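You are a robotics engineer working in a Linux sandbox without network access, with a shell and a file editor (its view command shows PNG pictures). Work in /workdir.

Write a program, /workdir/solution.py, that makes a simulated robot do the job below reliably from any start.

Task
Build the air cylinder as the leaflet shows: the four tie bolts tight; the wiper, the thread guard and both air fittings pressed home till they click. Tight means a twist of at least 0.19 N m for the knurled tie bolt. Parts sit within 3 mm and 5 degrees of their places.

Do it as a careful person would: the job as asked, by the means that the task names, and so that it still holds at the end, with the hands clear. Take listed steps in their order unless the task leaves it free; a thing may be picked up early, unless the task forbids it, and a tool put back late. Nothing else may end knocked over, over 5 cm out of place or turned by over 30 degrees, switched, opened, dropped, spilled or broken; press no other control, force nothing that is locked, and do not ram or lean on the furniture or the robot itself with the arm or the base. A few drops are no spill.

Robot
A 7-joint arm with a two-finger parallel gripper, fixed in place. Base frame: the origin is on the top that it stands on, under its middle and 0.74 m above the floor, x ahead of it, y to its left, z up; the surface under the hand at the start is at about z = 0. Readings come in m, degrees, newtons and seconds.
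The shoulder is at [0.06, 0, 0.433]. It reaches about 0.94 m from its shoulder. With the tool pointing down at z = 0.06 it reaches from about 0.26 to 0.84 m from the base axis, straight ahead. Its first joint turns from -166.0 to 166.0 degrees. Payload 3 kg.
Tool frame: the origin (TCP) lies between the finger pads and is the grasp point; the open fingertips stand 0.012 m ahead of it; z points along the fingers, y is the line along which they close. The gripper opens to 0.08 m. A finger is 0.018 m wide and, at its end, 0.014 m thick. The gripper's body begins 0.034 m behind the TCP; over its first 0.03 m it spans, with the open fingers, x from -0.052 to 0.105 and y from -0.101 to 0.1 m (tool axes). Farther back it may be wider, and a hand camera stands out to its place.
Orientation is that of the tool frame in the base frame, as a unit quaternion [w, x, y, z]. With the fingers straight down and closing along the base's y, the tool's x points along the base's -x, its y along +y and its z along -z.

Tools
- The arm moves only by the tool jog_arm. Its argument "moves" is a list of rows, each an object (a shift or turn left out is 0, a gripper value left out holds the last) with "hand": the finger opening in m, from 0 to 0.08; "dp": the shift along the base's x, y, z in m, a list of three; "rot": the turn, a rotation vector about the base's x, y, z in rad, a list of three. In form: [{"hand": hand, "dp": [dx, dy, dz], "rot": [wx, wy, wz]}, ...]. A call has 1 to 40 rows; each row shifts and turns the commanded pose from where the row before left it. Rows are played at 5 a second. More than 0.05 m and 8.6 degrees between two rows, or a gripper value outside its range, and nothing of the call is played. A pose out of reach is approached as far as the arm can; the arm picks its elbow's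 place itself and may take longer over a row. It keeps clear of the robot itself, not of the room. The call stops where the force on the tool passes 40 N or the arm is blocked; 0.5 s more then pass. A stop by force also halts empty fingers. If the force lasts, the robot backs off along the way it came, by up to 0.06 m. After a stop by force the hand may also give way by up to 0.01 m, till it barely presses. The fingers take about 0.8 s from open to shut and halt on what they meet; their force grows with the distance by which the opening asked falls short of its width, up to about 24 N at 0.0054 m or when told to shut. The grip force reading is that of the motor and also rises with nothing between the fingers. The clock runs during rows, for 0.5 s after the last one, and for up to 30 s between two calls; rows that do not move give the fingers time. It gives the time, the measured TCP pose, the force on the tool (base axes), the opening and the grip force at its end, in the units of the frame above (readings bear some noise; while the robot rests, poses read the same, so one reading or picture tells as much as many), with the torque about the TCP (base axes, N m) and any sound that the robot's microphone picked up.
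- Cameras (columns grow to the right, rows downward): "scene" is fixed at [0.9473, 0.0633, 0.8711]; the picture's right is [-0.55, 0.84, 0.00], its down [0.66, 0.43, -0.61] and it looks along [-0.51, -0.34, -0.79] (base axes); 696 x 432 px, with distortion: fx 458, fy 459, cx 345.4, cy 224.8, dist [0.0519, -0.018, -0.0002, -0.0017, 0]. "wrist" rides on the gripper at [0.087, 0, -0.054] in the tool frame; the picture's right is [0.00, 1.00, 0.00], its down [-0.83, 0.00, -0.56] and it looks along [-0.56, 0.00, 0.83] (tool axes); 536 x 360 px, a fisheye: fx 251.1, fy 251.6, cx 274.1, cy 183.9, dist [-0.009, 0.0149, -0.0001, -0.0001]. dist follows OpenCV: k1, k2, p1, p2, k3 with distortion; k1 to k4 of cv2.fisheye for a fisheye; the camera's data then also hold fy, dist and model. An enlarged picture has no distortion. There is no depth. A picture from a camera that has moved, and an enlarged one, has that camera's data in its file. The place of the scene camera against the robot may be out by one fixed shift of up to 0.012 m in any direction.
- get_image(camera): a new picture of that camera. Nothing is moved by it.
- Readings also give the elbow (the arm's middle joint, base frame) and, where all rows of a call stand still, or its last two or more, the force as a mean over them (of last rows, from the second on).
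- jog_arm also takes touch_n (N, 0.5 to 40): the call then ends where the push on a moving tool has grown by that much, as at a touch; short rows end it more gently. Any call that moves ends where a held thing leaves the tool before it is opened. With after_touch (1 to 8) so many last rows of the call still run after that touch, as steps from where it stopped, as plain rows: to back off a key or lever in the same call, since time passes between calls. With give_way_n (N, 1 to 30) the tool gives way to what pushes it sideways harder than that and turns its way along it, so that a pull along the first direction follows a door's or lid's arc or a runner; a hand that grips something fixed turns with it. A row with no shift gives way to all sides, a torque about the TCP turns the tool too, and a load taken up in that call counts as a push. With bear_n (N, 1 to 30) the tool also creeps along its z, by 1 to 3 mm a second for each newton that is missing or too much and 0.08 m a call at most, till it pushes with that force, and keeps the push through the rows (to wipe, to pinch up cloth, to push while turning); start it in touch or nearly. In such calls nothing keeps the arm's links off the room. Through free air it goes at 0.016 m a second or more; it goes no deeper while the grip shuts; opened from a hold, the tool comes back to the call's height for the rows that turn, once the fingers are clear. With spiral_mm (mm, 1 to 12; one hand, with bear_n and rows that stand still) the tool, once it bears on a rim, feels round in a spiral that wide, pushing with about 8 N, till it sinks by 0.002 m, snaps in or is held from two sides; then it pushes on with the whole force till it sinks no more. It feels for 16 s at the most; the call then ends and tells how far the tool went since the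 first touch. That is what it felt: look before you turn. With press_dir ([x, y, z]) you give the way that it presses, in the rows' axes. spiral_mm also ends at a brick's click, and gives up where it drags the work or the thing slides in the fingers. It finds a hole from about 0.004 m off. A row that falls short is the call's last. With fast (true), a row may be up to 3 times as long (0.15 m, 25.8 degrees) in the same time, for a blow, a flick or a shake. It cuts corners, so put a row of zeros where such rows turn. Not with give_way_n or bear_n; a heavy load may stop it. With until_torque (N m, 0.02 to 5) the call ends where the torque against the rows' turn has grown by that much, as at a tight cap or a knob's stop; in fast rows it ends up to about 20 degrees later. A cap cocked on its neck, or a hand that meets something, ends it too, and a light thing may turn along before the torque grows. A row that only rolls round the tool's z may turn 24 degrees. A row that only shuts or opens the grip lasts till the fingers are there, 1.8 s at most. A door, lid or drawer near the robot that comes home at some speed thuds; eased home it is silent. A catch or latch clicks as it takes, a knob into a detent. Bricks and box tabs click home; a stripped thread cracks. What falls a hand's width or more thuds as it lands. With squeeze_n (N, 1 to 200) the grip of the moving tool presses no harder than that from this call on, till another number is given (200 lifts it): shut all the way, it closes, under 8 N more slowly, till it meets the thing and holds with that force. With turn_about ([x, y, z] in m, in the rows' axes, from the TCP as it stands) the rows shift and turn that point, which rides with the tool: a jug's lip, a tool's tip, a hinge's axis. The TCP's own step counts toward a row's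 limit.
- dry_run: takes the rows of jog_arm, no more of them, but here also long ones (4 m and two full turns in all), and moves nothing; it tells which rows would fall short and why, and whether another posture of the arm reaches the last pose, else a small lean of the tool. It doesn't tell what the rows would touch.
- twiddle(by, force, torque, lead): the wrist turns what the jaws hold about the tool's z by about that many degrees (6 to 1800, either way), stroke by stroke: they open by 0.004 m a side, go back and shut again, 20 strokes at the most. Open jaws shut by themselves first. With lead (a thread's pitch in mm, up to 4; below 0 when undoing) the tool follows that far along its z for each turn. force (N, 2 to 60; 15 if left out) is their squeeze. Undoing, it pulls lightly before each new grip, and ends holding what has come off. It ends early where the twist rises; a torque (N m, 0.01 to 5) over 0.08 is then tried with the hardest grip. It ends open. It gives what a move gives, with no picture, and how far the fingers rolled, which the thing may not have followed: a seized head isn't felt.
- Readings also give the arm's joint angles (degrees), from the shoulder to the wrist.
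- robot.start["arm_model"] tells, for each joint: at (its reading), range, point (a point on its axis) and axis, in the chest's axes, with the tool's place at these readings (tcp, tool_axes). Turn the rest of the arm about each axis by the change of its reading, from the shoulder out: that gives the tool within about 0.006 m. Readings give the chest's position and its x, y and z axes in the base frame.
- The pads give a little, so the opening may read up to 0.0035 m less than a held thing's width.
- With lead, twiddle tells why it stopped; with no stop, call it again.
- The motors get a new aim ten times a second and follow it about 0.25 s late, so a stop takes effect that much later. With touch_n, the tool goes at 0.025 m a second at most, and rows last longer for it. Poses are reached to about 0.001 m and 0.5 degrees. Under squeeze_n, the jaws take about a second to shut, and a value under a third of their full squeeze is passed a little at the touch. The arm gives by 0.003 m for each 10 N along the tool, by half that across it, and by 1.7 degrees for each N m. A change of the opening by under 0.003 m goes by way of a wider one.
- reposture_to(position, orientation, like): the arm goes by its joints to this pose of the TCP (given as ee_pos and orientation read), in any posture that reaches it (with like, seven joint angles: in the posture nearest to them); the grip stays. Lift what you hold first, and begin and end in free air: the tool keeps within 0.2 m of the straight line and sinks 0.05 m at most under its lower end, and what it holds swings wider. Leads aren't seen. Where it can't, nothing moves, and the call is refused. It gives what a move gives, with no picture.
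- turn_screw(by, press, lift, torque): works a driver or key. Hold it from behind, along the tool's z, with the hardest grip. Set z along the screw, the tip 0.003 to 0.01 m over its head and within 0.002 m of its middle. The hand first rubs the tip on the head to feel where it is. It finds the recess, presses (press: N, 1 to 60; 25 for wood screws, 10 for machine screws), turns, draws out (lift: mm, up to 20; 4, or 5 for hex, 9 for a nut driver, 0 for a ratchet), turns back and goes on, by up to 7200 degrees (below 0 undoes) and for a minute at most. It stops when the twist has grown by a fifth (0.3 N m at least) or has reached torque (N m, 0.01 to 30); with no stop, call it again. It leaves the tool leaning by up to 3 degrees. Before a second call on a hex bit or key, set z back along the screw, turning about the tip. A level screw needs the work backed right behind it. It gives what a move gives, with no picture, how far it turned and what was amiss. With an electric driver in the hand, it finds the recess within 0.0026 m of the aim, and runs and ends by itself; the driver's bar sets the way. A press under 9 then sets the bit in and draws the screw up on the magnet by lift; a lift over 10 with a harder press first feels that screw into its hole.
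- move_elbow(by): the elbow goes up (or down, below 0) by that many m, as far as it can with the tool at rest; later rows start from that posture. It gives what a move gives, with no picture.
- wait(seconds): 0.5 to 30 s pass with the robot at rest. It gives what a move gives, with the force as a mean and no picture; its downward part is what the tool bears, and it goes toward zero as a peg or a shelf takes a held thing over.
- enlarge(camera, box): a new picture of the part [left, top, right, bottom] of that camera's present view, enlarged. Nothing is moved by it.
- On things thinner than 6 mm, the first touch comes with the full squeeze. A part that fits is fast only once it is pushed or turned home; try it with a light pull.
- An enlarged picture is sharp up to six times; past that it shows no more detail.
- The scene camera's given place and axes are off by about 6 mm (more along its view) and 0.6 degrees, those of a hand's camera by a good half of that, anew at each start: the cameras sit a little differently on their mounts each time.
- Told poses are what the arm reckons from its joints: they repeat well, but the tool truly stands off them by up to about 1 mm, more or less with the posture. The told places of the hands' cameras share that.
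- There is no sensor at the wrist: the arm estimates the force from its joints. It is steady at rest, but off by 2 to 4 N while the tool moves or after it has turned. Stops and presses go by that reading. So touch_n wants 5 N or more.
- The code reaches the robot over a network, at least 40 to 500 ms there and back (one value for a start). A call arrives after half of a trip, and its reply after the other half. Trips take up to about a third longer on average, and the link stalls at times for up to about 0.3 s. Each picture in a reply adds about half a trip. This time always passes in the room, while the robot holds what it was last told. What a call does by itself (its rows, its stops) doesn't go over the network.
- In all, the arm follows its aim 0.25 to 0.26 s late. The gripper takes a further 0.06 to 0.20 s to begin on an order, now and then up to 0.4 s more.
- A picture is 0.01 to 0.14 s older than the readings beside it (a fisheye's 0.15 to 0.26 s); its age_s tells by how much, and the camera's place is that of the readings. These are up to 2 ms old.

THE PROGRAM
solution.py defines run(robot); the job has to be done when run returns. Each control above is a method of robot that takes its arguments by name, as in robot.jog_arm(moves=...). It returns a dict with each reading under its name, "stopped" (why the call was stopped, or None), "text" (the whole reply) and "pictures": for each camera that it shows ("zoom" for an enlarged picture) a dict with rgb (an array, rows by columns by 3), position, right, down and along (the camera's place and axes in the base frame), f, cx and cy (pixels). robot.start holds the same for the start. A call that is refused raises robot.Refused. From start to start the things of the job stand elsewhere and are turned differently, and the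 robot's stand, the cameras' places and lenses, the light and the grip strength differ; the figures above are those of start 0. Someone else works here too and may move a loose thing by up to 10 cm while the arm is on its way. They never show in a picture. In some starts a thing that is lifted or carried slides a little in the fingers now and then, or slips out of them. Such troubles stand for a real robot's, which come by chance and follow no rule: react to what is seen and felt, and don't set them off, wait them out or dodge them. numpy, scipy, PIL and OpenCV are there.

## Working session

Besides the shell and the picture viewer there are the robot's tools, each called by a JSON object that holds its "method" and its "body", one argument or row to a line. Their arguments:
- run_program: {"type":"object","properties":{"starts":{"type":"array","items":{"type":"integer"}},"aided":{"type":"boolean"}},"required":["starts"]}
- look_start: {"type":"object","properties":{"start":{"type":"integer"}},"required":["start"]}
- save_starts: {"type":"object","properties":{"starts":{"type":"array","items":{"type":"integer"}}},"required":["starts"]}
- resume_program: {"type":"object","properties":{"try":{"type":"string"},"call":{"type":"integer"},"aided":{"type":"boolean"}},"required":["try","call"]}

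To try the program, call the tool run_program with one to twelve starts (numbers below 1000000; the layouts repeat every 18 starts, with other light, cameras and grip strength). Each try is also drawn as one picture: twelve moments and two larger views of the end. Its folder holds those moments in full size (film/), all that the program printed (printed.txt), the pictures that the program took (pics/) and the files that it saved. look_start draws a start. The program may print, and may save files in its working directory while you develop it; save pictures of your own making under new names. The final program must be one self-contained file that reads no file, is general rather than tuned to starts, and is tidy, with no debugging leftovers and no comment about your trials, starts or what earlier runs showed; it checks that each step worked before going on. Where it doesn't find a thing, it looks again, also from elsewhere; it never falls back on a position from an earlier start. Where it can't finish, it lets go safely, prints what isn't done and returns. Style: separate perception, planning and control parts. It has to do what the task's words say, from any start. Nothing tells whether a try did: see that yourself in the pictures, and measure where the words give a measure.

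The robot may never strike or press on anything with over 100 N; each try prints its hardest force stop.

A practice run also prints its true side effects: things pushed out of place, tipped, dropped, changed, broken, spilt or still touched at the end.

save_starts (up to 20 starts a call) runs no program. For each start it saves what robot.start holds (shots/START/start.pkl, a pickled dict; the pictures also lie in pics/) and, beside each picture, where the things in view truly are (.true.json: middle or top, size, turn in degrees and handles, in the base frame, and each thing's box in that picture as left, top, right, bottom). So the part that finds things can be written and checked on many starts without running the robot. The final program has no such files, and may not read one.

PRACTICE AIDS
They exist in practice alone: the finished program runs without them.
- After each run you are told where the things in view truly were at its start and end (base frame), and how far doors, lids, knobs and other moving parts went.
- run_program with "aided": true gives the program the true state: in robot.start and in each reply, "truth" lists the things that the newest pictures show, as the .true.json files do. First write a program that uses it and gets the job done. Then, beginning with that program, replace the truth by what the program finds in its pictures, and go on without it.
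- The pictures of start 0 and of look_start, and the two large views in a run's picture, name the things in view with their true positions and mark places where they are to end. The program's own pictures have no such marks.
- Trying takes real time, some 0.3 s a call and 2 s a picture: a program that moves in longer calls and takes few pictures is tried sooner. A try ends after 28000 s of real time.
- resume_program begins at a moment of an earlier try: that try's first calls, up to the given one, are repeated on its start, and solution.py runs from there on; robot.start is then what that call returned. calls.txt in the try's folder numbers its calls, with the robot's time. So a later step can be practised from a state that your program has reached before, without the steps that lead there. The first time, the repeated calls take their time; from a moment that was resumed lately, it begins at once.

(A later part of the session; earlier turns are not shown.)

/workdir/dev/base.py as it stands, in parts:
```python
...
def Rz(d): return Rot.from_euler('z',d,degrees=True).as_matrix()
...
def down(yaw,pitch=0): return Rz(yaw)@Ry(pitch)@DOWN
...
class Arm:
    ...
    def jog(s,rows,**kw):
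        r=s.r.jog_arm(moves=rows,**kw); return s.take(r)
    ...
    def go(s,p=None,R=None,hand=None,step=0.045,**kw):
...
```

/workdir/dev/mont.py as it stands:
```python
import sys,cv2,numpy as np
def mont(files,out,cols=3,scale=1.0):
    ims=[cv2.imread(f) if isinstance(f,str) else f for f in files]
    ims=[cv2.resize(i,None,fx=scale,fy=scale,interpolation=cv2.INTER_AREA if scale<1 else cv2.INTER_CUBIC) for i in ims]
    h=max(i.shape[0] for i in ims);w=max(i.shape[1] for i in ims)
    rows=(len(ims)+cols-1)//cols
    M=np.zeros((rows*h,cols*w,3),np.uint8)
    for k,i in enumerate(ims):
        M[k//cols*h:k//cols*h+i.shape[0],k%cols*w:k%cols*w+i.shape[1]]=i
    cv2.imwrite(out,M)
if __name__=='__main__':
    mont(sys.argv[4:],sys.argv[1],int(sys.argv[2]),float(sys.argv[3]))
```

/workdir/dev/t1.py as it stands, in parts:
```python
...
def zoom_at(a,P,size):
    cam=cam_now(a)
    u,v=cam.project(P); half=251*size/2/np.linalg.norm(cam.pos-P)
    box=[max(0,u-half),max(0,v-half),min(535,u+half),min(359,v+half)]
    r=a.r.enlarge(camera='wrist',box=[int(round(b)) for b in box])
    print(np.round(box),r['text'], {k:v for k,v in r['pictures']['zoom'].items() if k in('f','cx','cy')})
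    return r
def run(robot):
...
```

View /workdir/pics/a.png

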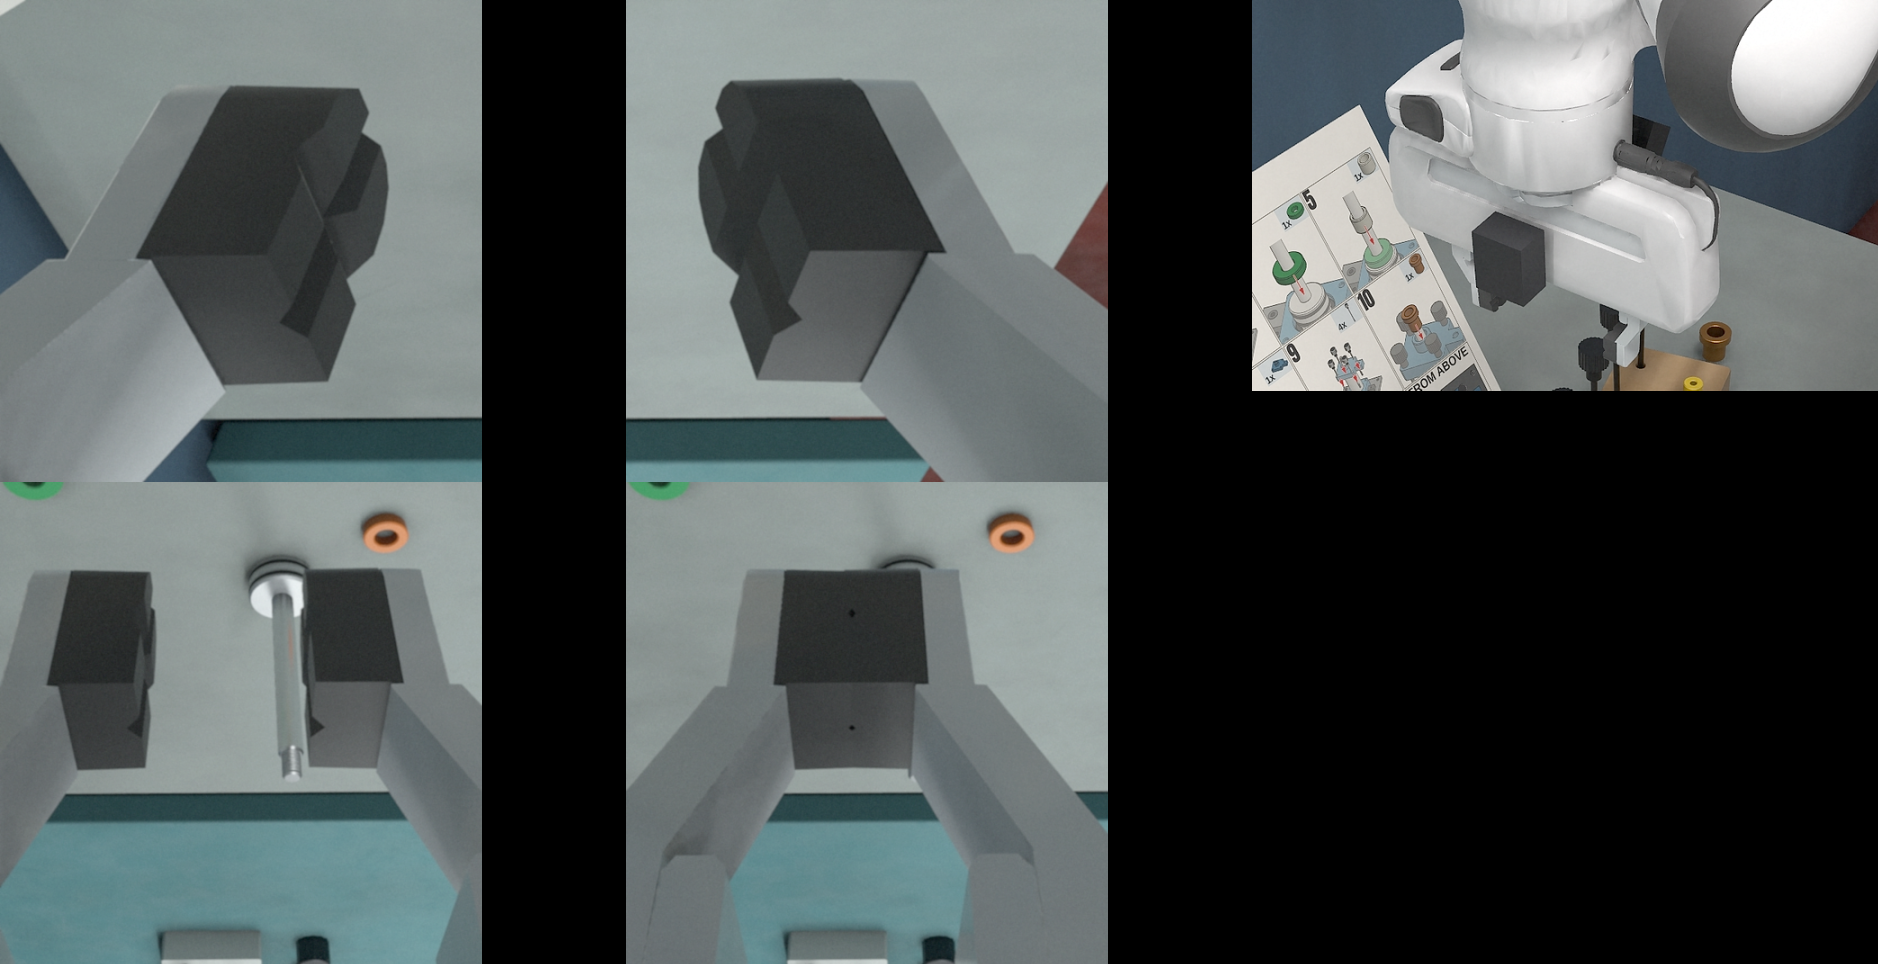

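View /workdir/pics/b.png

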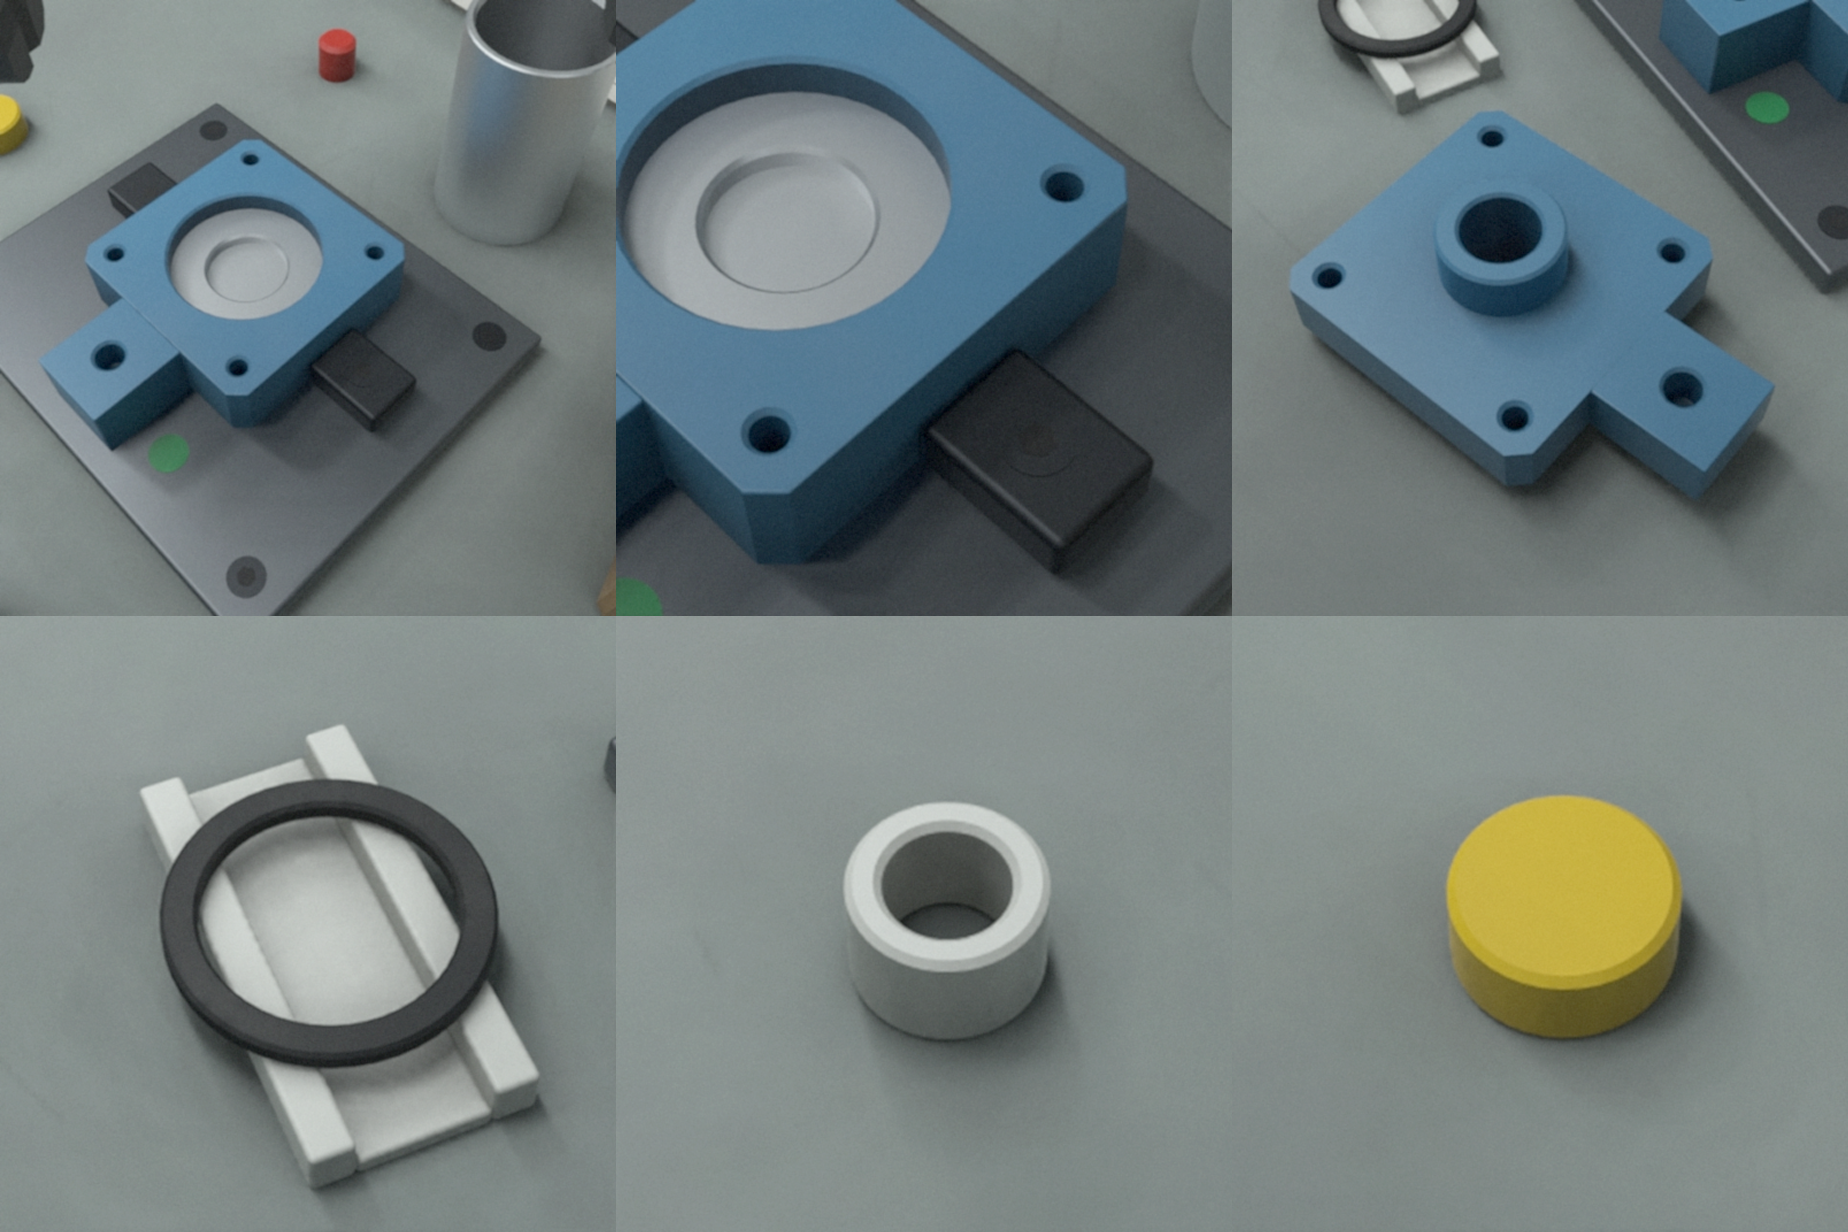

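View /workdir/pics/c.png

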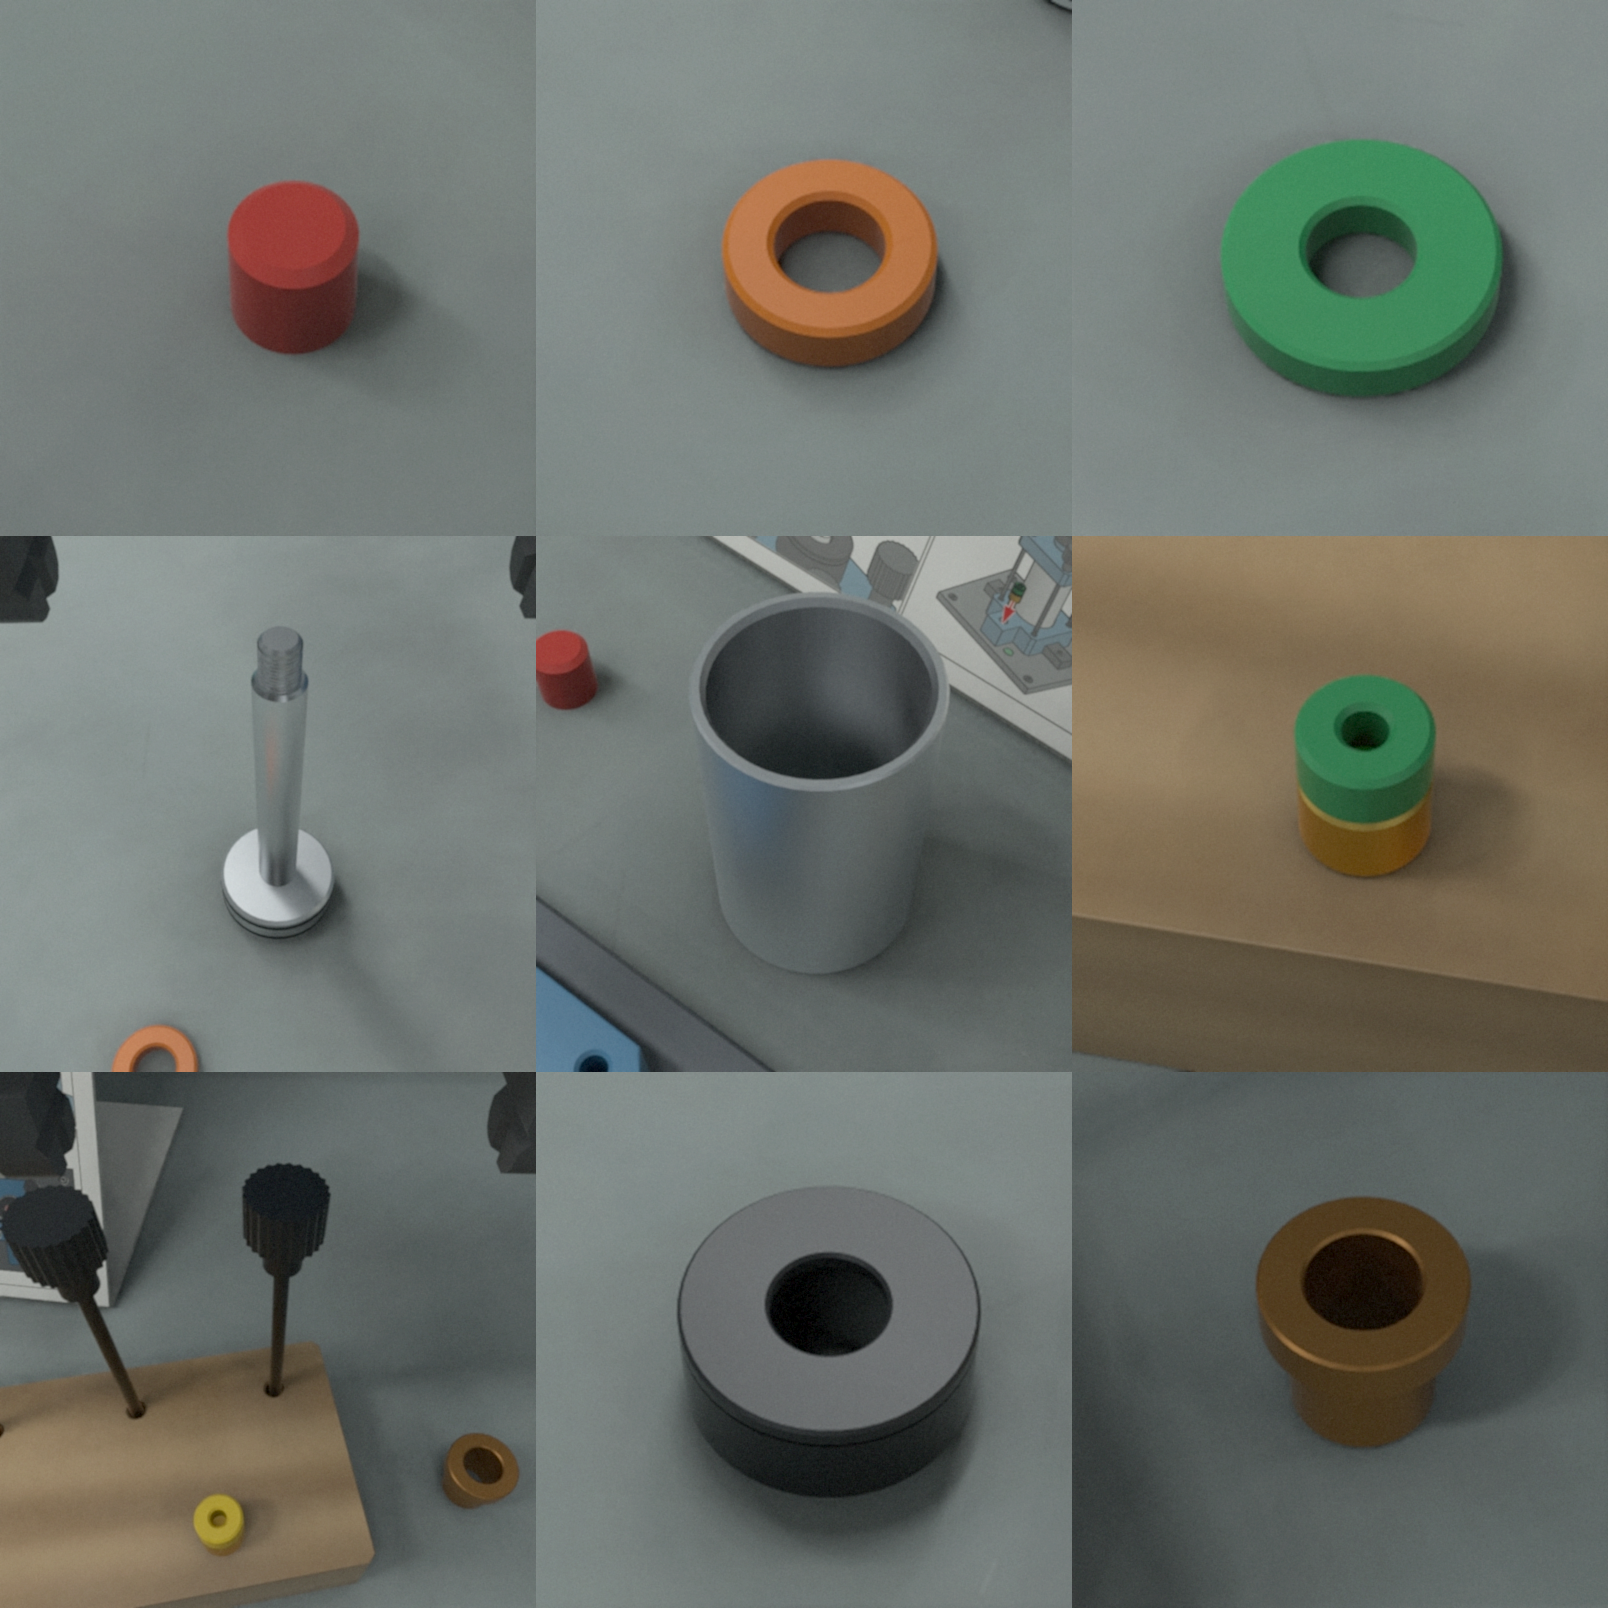

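```bash
cd /workdir; python3 - <<'E'
s=open('dev/t1.py').read()
s=s[:s.index('def run')]
open('dev/util.py','w').write(s.replace("    print(np.round(box),r['text'], {k:v for k,v in r['pictures']['zoom'].items() if k in('f','cx','cy')})\n",""))
E
cat > dev/t2.py <<'E'
def run(robot):
    a=Arm(robot); out=[]
    T={t['name']:np.array(t['centre']) for t in robot.start['truth']}
    T['base']=np.array([0.408,-0.318,0.03])
    def snap(n,P,size):
        r=zoom_at(a,P,size); out.append(dict(name=n,pic=r['pictures']['zoom'],state={k:v for k,v in a.last.items() if k not in('pictures',)},truth=r.get('truth')))
    t0=time.time()
    for n,size,zs,yaws in (('base',.16,(.2,.12),(-150,-90,-30,30,90)),('cylinder head',.16,(.12,),(90,0,-90)),('piston rod',.17,(.2,),(-20,))):
        P=T[n]
        for z in zs:
            for y in yaws:
                a.go([P[0],P[1],z],down(y)); r=a.jog([{}]*3)
                print(n,r['ee_pos'],r['joint angles'],r['elbow'])
                snap(n,P,size)
            yaws=yaws[::-1]
        a.go(a.p*[1,1,0]+[0,0,.22])
    # side views
    for n,size,az in (('piston rod',.17,-20),('barrel seal',.1,-10),('cylinder head',.14,-120),('cylinder barrel',.12,-70),('knurled tie bolt',.16,-80),('green air fitting',.06,-80),('bronze rod bush',.06,-100),('rod wiper',.06,-170)):
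        P=T[n]
        if n=='knurled tie bolt': P=np.array([0.26,-.41,.077])
        p=P-Rz(az)@[.12,0,0]; p[2]=.22
        a.go(p,down(az,-25)); p[2]=.13; a.go(p); a.jog([{}]*3)
        snap(n,P,size)
        if size>.15:
            snap(n,P+[0,0,.055],.06); snap(n,P-[0,0,.06],.07)
        p[2]=.22; a.go(p)
    print(time.time()-t0)
    pickle.dump(out,open('data.pkl','wb'))
E
cat dev/base.py dev/util.py dev/t2.py > solution.py
```

```text
(no output)
```

{"method": "run_program", "body": {
  "starts": [0,18,36],
  "aided": true
}}

```text
start 0: the program ran to its end; ended at 99 s after 89 calls; force stops 0; side effects: none; picture: runs/006_start0/film.png
truly, at the start (base frame, m): barrel seal middle [0.505, -0.178, 0.012], turned -179.0 degrees; yellow end stop middle [0.591, -0.311, 0.007], turned 67.0 degrees; cylinder barrel middle [0.395, -0.448, 0.045], turned -4.0 degrees; piston rod middle [0.784, -0.301, 0.075], turned -168.0 degrees; sensor ring middle [0.671, -0.472, 0.005], turned 78.0 degrees; stroke spacer middle [0.506, -0.079, 0.009], turned 67.0 degrees; bumper ring middle [0.73, -0.228, 0.005], turned -95.0 degrees; cylinder head middle [0.359, -0.16, 0.021], turned -158.0 degrees; bronze rod bush middle [-0.008, -0.422, 0.014], turned -109.0 degrees; knurled tie bolt middle [0.26, -0.41, 0.077], turned -167.0 degrees; knurled tie bolt middle [0.199, -0.423, 0.077], turned -167.0 degrees; knurled tie bolt middle [0.143, -0.437, 0.077], turned -167.0 degrees; knurled tie bolt middle [0.082, -0.45, 0.077], turned -167.0 degrees; rod wiper middle [0.18, -0.267, 0.009], turned 95.0 degrees; red thread guard middle [0.507, -0.46, 0.01], turned -45.0 degrees; green air fitting middle [0.217, -0.359, 0.045], turned -167.0 degrees
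truly, at the end (base frame, m): barrel seal middle [0.505, -0.178, 0.012], turned -179.0 degrees; yellow end stop middle [0.591, -0.311, 0.007], turned 67.0 degrees; cylinder barrel middle [0.395, -0.448, 0.045], turned -4.0 degrees; piston rod middle [0.784, -0.301, 0.075], turned -168.0 degrees; sensor ring middle [0.671, -0.472, 0.005], turned 78.0 degrees; stroke spacer middle [0.506, -0.079, 0.009], turned 67.0 degrees; bumper ring middle [0.73, -0.228, 0.005], turned -95.0 degrees; cylinder head middle [0.359, -0.16, 0.021], turned -158.0 degrees; bronze rod bush middle [-0.008, -0.422, 0.014], turned -109.0 degrees; knurled tie bolt middle [0.26, -0.41, 0.077], turned -167.0 degrees; knurled tie bolt middle [0.199, -0.423, 0.077], turned -167.0 degrees; knurled tie bolt middle [0.143, -0.437, 0.077], turned -167.0 degrees; knurled tie bolt middle [0.082, -0.45, 0.077], turned -167.0 degrees; rod wiper middle [0.18, -0.267, 0.009], turned 95.0 degrees; red thread guard middle [0.507, -0.46, 0.01], turned -45.0 degrees; green air fitting middle [0.217, -0.359, 0.045], turned -167.0 degrees
base [0.4089, -0.3182, 0.1991] [-36.7, 13.0, -5.2, 143.0, 2.8, 23.8, 105.6] [0.177, -0.096, 0.723]
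base [0.408, -0.3183, 0.1997] [-47.8, 12.9, 4.9, 142.9, -2.9, 24.4, 49.8] [0.1659, -0.1069, 0.7231]
base [0.4083, -0.3181, 0.1999] [-59.0, 13.4, 15.4, 142.8, -9.0, 24.5, -5.8] [0.1559, -0.1181, 0.722]
base [0.408, -0.318, 0.2002] [-68.0, 14.1, 23.7, 142.4, -13.3, 25.6, -63.0] [0.1469, -0.1268, 0.7211]
base [0.4083, -0.318, 0.2] [-79.8, 15.9, 34.5, 142.2, -20.3, 26.2, -117.9] [0.1329, -0.1411, 0.7181]
base [0.4075, -0.3179, 0.1199] [-69.4, 28.8, 21.0, 138.5, -35.2, 17.3, -106.8] [0.1649, -0.1951, 0.6731]
base [0.4082, -0.3182, 0.1204] [-56.3, 26.7, 10.6, 139.7, -18.2, 14.8, -59.2] [0.1909, -0.1699, 0.679]
base [0.4088, -0.3183, 0.1207] [-42.2, 26.0, -0.2, 140.2, 0.1, 13.9, -12.6] [0.2169, -0.143, 0.6811]
base [0.408, -0.3184, 0.1197] [-29.9, 26.7, -9.4, 139.8, 17.2, 14.3, 35.1] [0.239, -0.119, 0.679]
base [0.4076, -0.3174, 0.1191] [-16.9, 28.6, -19.7, 138.7, 35.1, 16.6, 81.8] [0.2621, -0.09, 0.673]
cylinder head [0.3837, -0.2404, 0.1708] [53.4, 62.9, -77.0, 147.6, 85.9, 60.7, 119.1] [0.297, 0.1849, 0.5601]
cylinder head [0.3835, -0.2408, 0.1707] [54.9, 69.4, -78.3, 147.5, 89.0, 66.7, 118.8] [0.3001, 0.2, 0.5291]
cylinder head [0.3591, -0.1597, 0.1196] [68.2, 70.5, -69.2, 155.0, 100.3, 64.0, 4.5] [0.246, 0.2571, 0.5109]
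piston rod [0.7842, -0.302, 0.1998] [6.2, 82.0, -70.1, 51.7, 71.5, 79.7, -22.6] [0.383, -0.0431, 0.4492]
112.34126019477844

start 18: the program ran to its end; ended at 102 s after 89 calls; force stops 0; side effects: none; picture: runs/006_start18/film.png
truly, at the start (base frame, m): barrel seal middle [0.505, -0.178, 0.012], turned -179.0 degrees; yellow end stop middle [0.591, -0.311, 0.007], turned 67.0 degrees; cylinder barrel middle [0.395, -0.448, 0.045], turned -4.0 degrees; piston rod middle [0.784, -0.301, 0.075], turned -168.0 degrees; sensor ring middle [0.671, -0.472, 0.005], turned 78.0 degrees; stroke spacer middle [0.506, -0.079, 0.009], turned 67.0 degrees; bumper ring middle [0.73, -0.228, 0.005], turned -95.0 degrees; cylinder head middle [0.359, -0.16, 0.021], turned -158.0 degrees; bronze rod bush middle [-0.008, -0.422, 0.014], turned -109.0 degrees; knurled tie bolt middle [0.26, -0.41, 0.077], turned -167.0 degrees; knurled tie bolt middle [0.199, -0.423, 0.077], turned -167.0 degrees; knurled tie bolt middle [0.143, -0.437, 0.077], turned -167.0 degrees; knurled tie bolt middle [0.082, -0.45, 0.077], turned -167.0 degrees; rod wiper middle [0.18, -0.267, 0.009], turned 95.0 degrees; red thread guard middle [0.507, -0.46, 0.01], turned -45.0 degrees; green air fitting middle [0.217, -0.359, 0.045], turned -167.0 degrees
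truly, at the end (base frame, m): barrel seal middle [0.505, -0.178, 0.012], turned -179.0 degrees; yellow end stop middle [0.591, -0.311, 0.007], turned 67.0 degrees; cylinder barrel middle [0.395, -0.448, 0.045], turned -4.0 degrees; piston rod middle [0.784, -0.301, 0.075], turned -168.0 degrees; sensor ring middle [0.671, -0.472, 0.005], turned 78.0 degrees; stroke spacer middle [0.506, -0.079, 0.009], turned 67.0 degrees; bumper ring middle [0.73, -0.228, 0.005], turned -95.0 degrees; cylinder head middle [0.359, -0.16, 0.021], turned -158.0 degrees; bronze rod bush middle [-0.008, -0.422, 0.014], turned -109.0 degrees; knurled tie bolt middle [0.26, -0.41, 0.077], turned -167.0 degrees; knurled tie bolt middle [0.199, -0.423, 0.077], turned -167.0 degrees; knurled tie bolt middle [0.143, -0.437, 0.077], turned -167.0 degrees; knurled tie bolt middle [0.082, -0.45, 0.077], turned -167.0 degrees; rod wiper middle [0.18, -0.267, 0.009], turned 95.0 degrees; red thread guard middle [0.507, -0.46, 0.01], turned -45.0 degrees; green air fitting middle [0.217, -0.359, 0.045], turned -167.0 degrees
base [0.409, -0.3173, 0.199] [5.2, 18.7, -43.6, 141.6, 28.8, 27.5, 87.1] [0.223, -0.042, 0.7131]
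base [0.4082, -0.3182, 0.1996] [-6.2, 15.7, -33.3, 142.4, 19.5, 25.5, 33.7] [0.206, -0.062, 0.7191]
base [0.408, -0.3185, 0.2005] [-17.6, 14.0, -23.1, 142.4, 13.1, 25.5, -21.7] [0.1931, -0.0761, 0.721]
base [0.408, -0.3175, 0.2001] [-27.6, 13.2, -13.7, 142.8, 6.9, 24.8, -77.2] [0.1841, -0.0871, 0.722]
base [0.4086, -0.3185, 0.2005] [-37.9, 12.8, -4.2, 142.8, 2.2, 24.5, -134.2] [0.175, -0.0971, 0.7231]
base [0.4076, -0.3179, 0.1194] [-39.4, 26.1, -2.3, 140.4, 3.9, 13.6, -135.4] [0.2229, -0.138, 0.6799]
base [0.4075, -0.3173, 0.1202] [-26.1, 26.9, -12.3, 139.8, 23.7, 14.8, -90.2] [0.2448, -0.11, 0.6779]
base [0.4082, -0.3183, 0.1202] [-11.9, 29.6, -24.3, 137.8, 38.7, 19.1, -40.2] [0.27, -0.079, 0.6697]
base [0.4081, -0.3183, 0.1202] [-1.1, 33.1, -33.7, 136.4, 50.2, 23.1, 11.8] [0.289, -0.0501, 0.6599]
base [0.4083, -0.3185, 0.12] [8.6, 37.9, -42.6, 135.1, 60.4, 28.5, 65.5] [0.3079, -0.0188, 0.645]
cylinder head [0.3846, -0.242, 0.172] [53.3, 63.5, -77.2, 147.0, 84.6, 61.1, 119.1] [0.298, 0.185, 0.5581]
cylinder head [0.3842, -0.2416, 0.1713] [55.5, 73.5, -79.1, 147.0, 89.9, 70.4, 118.7] [0.3009, 0.2071, 0.5083]
cylinder head [0.3589, -0.1611, 0.1202] [70.5, 75.9, -69.9, 155.5, 102.9, 68.9, 5.1] [0.238, 0.269, 0.4831]
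piston rod [0.7847, -0.302, 0.1999] [6.5, 83.5, -72.8, 51.1, 73.7, 80.8, -22.6] [0.3839, -0.0419, 0.4449]
114.59777927398682

start 36: the program ran to its end; ended at 96 s after 89 calls; force stops 0; side effects: none; picture: runs/006_start36/film.png
truly, at the start (base frame, m): barrel seal middle [0.505, -0.178, 0.012], turned -179.0 degrees; yellow end stop middle [0.591, -0.311, 0.007], turned 67.0 degrees; cylinder barrel middle [0.395, -0.448, 0.045], turned -4.0 degrees; piston rod middle [0.784, -0.301, 0.075], turned -168.0 degrees; sensor ring middle [0.671, -0.472, 0.005], turned 78.0 degrees; stroke spacer middle [0.506, -0.079, 0.009], turned 67.0 degrees; bumper ring middle [0.73, -0.228, 0.005], turned -95.0 degrees; cylinder head middle [0.359, -0.16, 0.021], turned -158.0 degrees; bronze rod bush middle [-0.008, -0.422, 0.014], turned -109.0 degrees; knurled tie bolt middle [0.26, -0.41, 0.077], turned -167.0 degrees; knurled tie bolt middle [0.199, -0.423, 0.077], turned -167.0 degrees; knurled tie bolt middle [0.143, -0.437, 0.077], turned -167.0 degrees; knurled tie bolt middle [0.082, -0.45, 0.077], turned -167.0 degrees; rod wiper middle [0.18, -0.267, 0.009], turned 95.0 degrees; red thread guard middle [0.507, -0.46, 0.01], turned -45.0 degrees; green air fitting middle [0.217, -0.359, 0.045], turned -167.0 degrees
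truly, at the end (base frame, m): barrel seal middle [0.505, -0.178, 0.012], turned -179.0 degrees; yellow end stop middle [0.591, -0.311, 0.007], turned 67.0 degrees; cylinder barrel middle [0.395, -0.448, 0.045], turned -4.0 degrees; piston rod middle [0.784, -0.301, 0.075], turned -168.0 degrees; sensor ring middle [0.671, -0.472, 0.005], turned 78.0 degrees; stroke spacer middle [0.506, -0.079, 0.009], turned 67.0 degrees; bumper ring middle [0.73, -0.228, 0.005], turned -95.0 degrees; cylinder head middle [0.359, -0.16, 0.021], turned -158.0 degrees; bronze rod bush middle [-0.008, -0.422, 0.014], turned -109.0 degrees; knurled tie bolt middle [0.26, -0.41, 0.077], turned -167.0 degrees; knurled tie bolt middle [0.199, -0.423, 0.077], turned -167.0 degrees; knurled tie bolt middle [0.143, -0.437, 0.077], turned -167.0 degrees; knurled tie bolt middle [0.082, -0.45, 0.077], turned -167.0 degrees; rod wiper middle [0.18, -0.267, 0.009], turned 95.0 degrees; red thread guard middle [0.507, -0.46, 0.01], turned -45.0 degrees; green air fitting middle [0.217, -0.359, 0.045], turned -167.0 degrees
base [0.4071, -0.319, 0.2008] [11.3, 20.8, -49.6, 141.2, 33.5, 29.3, 83.4] [0.2311, -0.0301, 0.7089]
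base [0.4085, -0.3184, 0.2006] [-0.4, 16.9, -38.7, 142.0, 23.5, 26.6, 31.2] [0.2129, -0.0533, 0.7169]
base [0.4073, -0.3175, 0.1993] [-12.4, 14.7, -27.7, 142.7, 16.0, 25.2, -23.9] [0.1989, -0.0699, 0.7198]
base [0.4077, -0.3181, 0.2004] [-23.2, 13.4, -17.8, 142.9, 9.3, 24.6, -79.0] [0.1881, -0.0819, 0.7221]
base [0.4079, -0.3182, 0.1999] [-33.8, 13.0, -8.0, 142.7, 4.3, 24.7, -135.6] [0.1789, -0.0929, 0.723]
base [0.4081, -0.3182, 0.1202] [-34.8, 26.2, -5.8, 140.1, 10.3, 14.1, -140.0] [0.2301, -0.1288, 0.6801]
base [0.4085, -0.3183, 0.1201] [-22.8, 27.5, -15.0, 139.2, 26.5, 15.5, -92.0] [0.2509, -0.1039, 0.677]
base [0.4078, -0.3179, 0.1203] [-10.0, 30.1, -25.8, 137.7, 42.2, 19.4, -43.1] [0.2731, -0.0742, 0.6689]
base [0.4073, -0.3179, 0.12] [1.5, 34.1, -36.0, 136.3, 53.8, 24.1, 9.0] [0.294, -0.0419, 0.6569]
base [0.4075, -0.3177, 0.12] [10.9, 39.4, -44.9, 134.9, 62.4, 30.5, 64.5] [0.3122, -0.011, 0.64]
cylinder head [0.3851, -0.2419, 0.172] [52.4, 60.4, -76.6, 147.1, 83.6, 58.6, 118.7] [0.297, 0.1759, 0.5721]
cylinder head [0.3845, -0.2415, 0.1712] [54.1, 67.2, -77.9, 147.0, 87.1, 64.8, 118.7] [0.3, 0.1942, 0.539]
cylinder head [0.359, -0.1602, 0.1204] [67.4, 67.7, -68.7, 155.1, 99.6, 60.7, 3.9] [0.248, 0.251, 0.525]
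piston rod [0.7842, -0.3015, 0.1999] [5.6, 80.8, -67.7, 51.5, 68.7, 78.9, -21.9] [0.3829, -0.045, 0.4519]
109.62439489364624
```

```bash
cd /workdir; ls runs runs/006*
```

```text
runs:
002_start1
003_start0
004_start1
005_start0
006_start0
006_start18
006_start36

runs/006_start0:
calls.txt
data.pkl
film
film.png
pics
printed.txt
solution.py

runs/006_start18:
calls.txt
data.pkl
film
film.png
pics
printed.txt
solution.py

runs/006_start36:
calls.txt
data.pkl
film
film.png
pics
printed.txt
solution.py
```

```bash
cd /workdir; python3 - <<'E'
import sys; sys.path.insert(0,'dev')
from mont import *
from base import *
g=lambda x:(255*(x[::-1,::-1,::-1]/255.)**0.75).astype(np.uint8)
D=pickle.load(open('runs/006_start18/data.pkl','rb'))
print(len(D))
mont([g(d['pic']['rgb']) for d in D[13:]],'pics/a.png',4,0.9)
D2=pickle.load(open('runs/006_start36/data.pkl','rb'))
mont([g(d['pic']['rgb']) for d in D[0:10:2]+D2[1:13:2]],'pics/b.png',4,0.8)
print(D[10]['state']['text'])
E
```

```text
26
clock: 41.7
ee_pos: [0.3846, -0.242, 0.172]
orientation: [0.001, 0.97, -0.244, -0.003]
contact_force: [2.2, 5.0, -1.4]
mean force: [2.17, 5.04, -1.54]
moment: [-0.54, 0.47, -0.15]
opening: 0.0801
grip_force: 0.0
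joint angles: [53.3, 63.5, -77.2, 147.0, 84.6, 61.1, 119.1]
elbow: [0.298, 0.185, 0.5581]
joints allow a turn about the tool's z of: [0.0, -360.0]
chest position: [0.0001, 0.0001, 0.433]
chest axes: [[1.0, 0.0, 0.0], [0.0, 1.0, 0.0], [0.0, 0.0, 1.0]]
```

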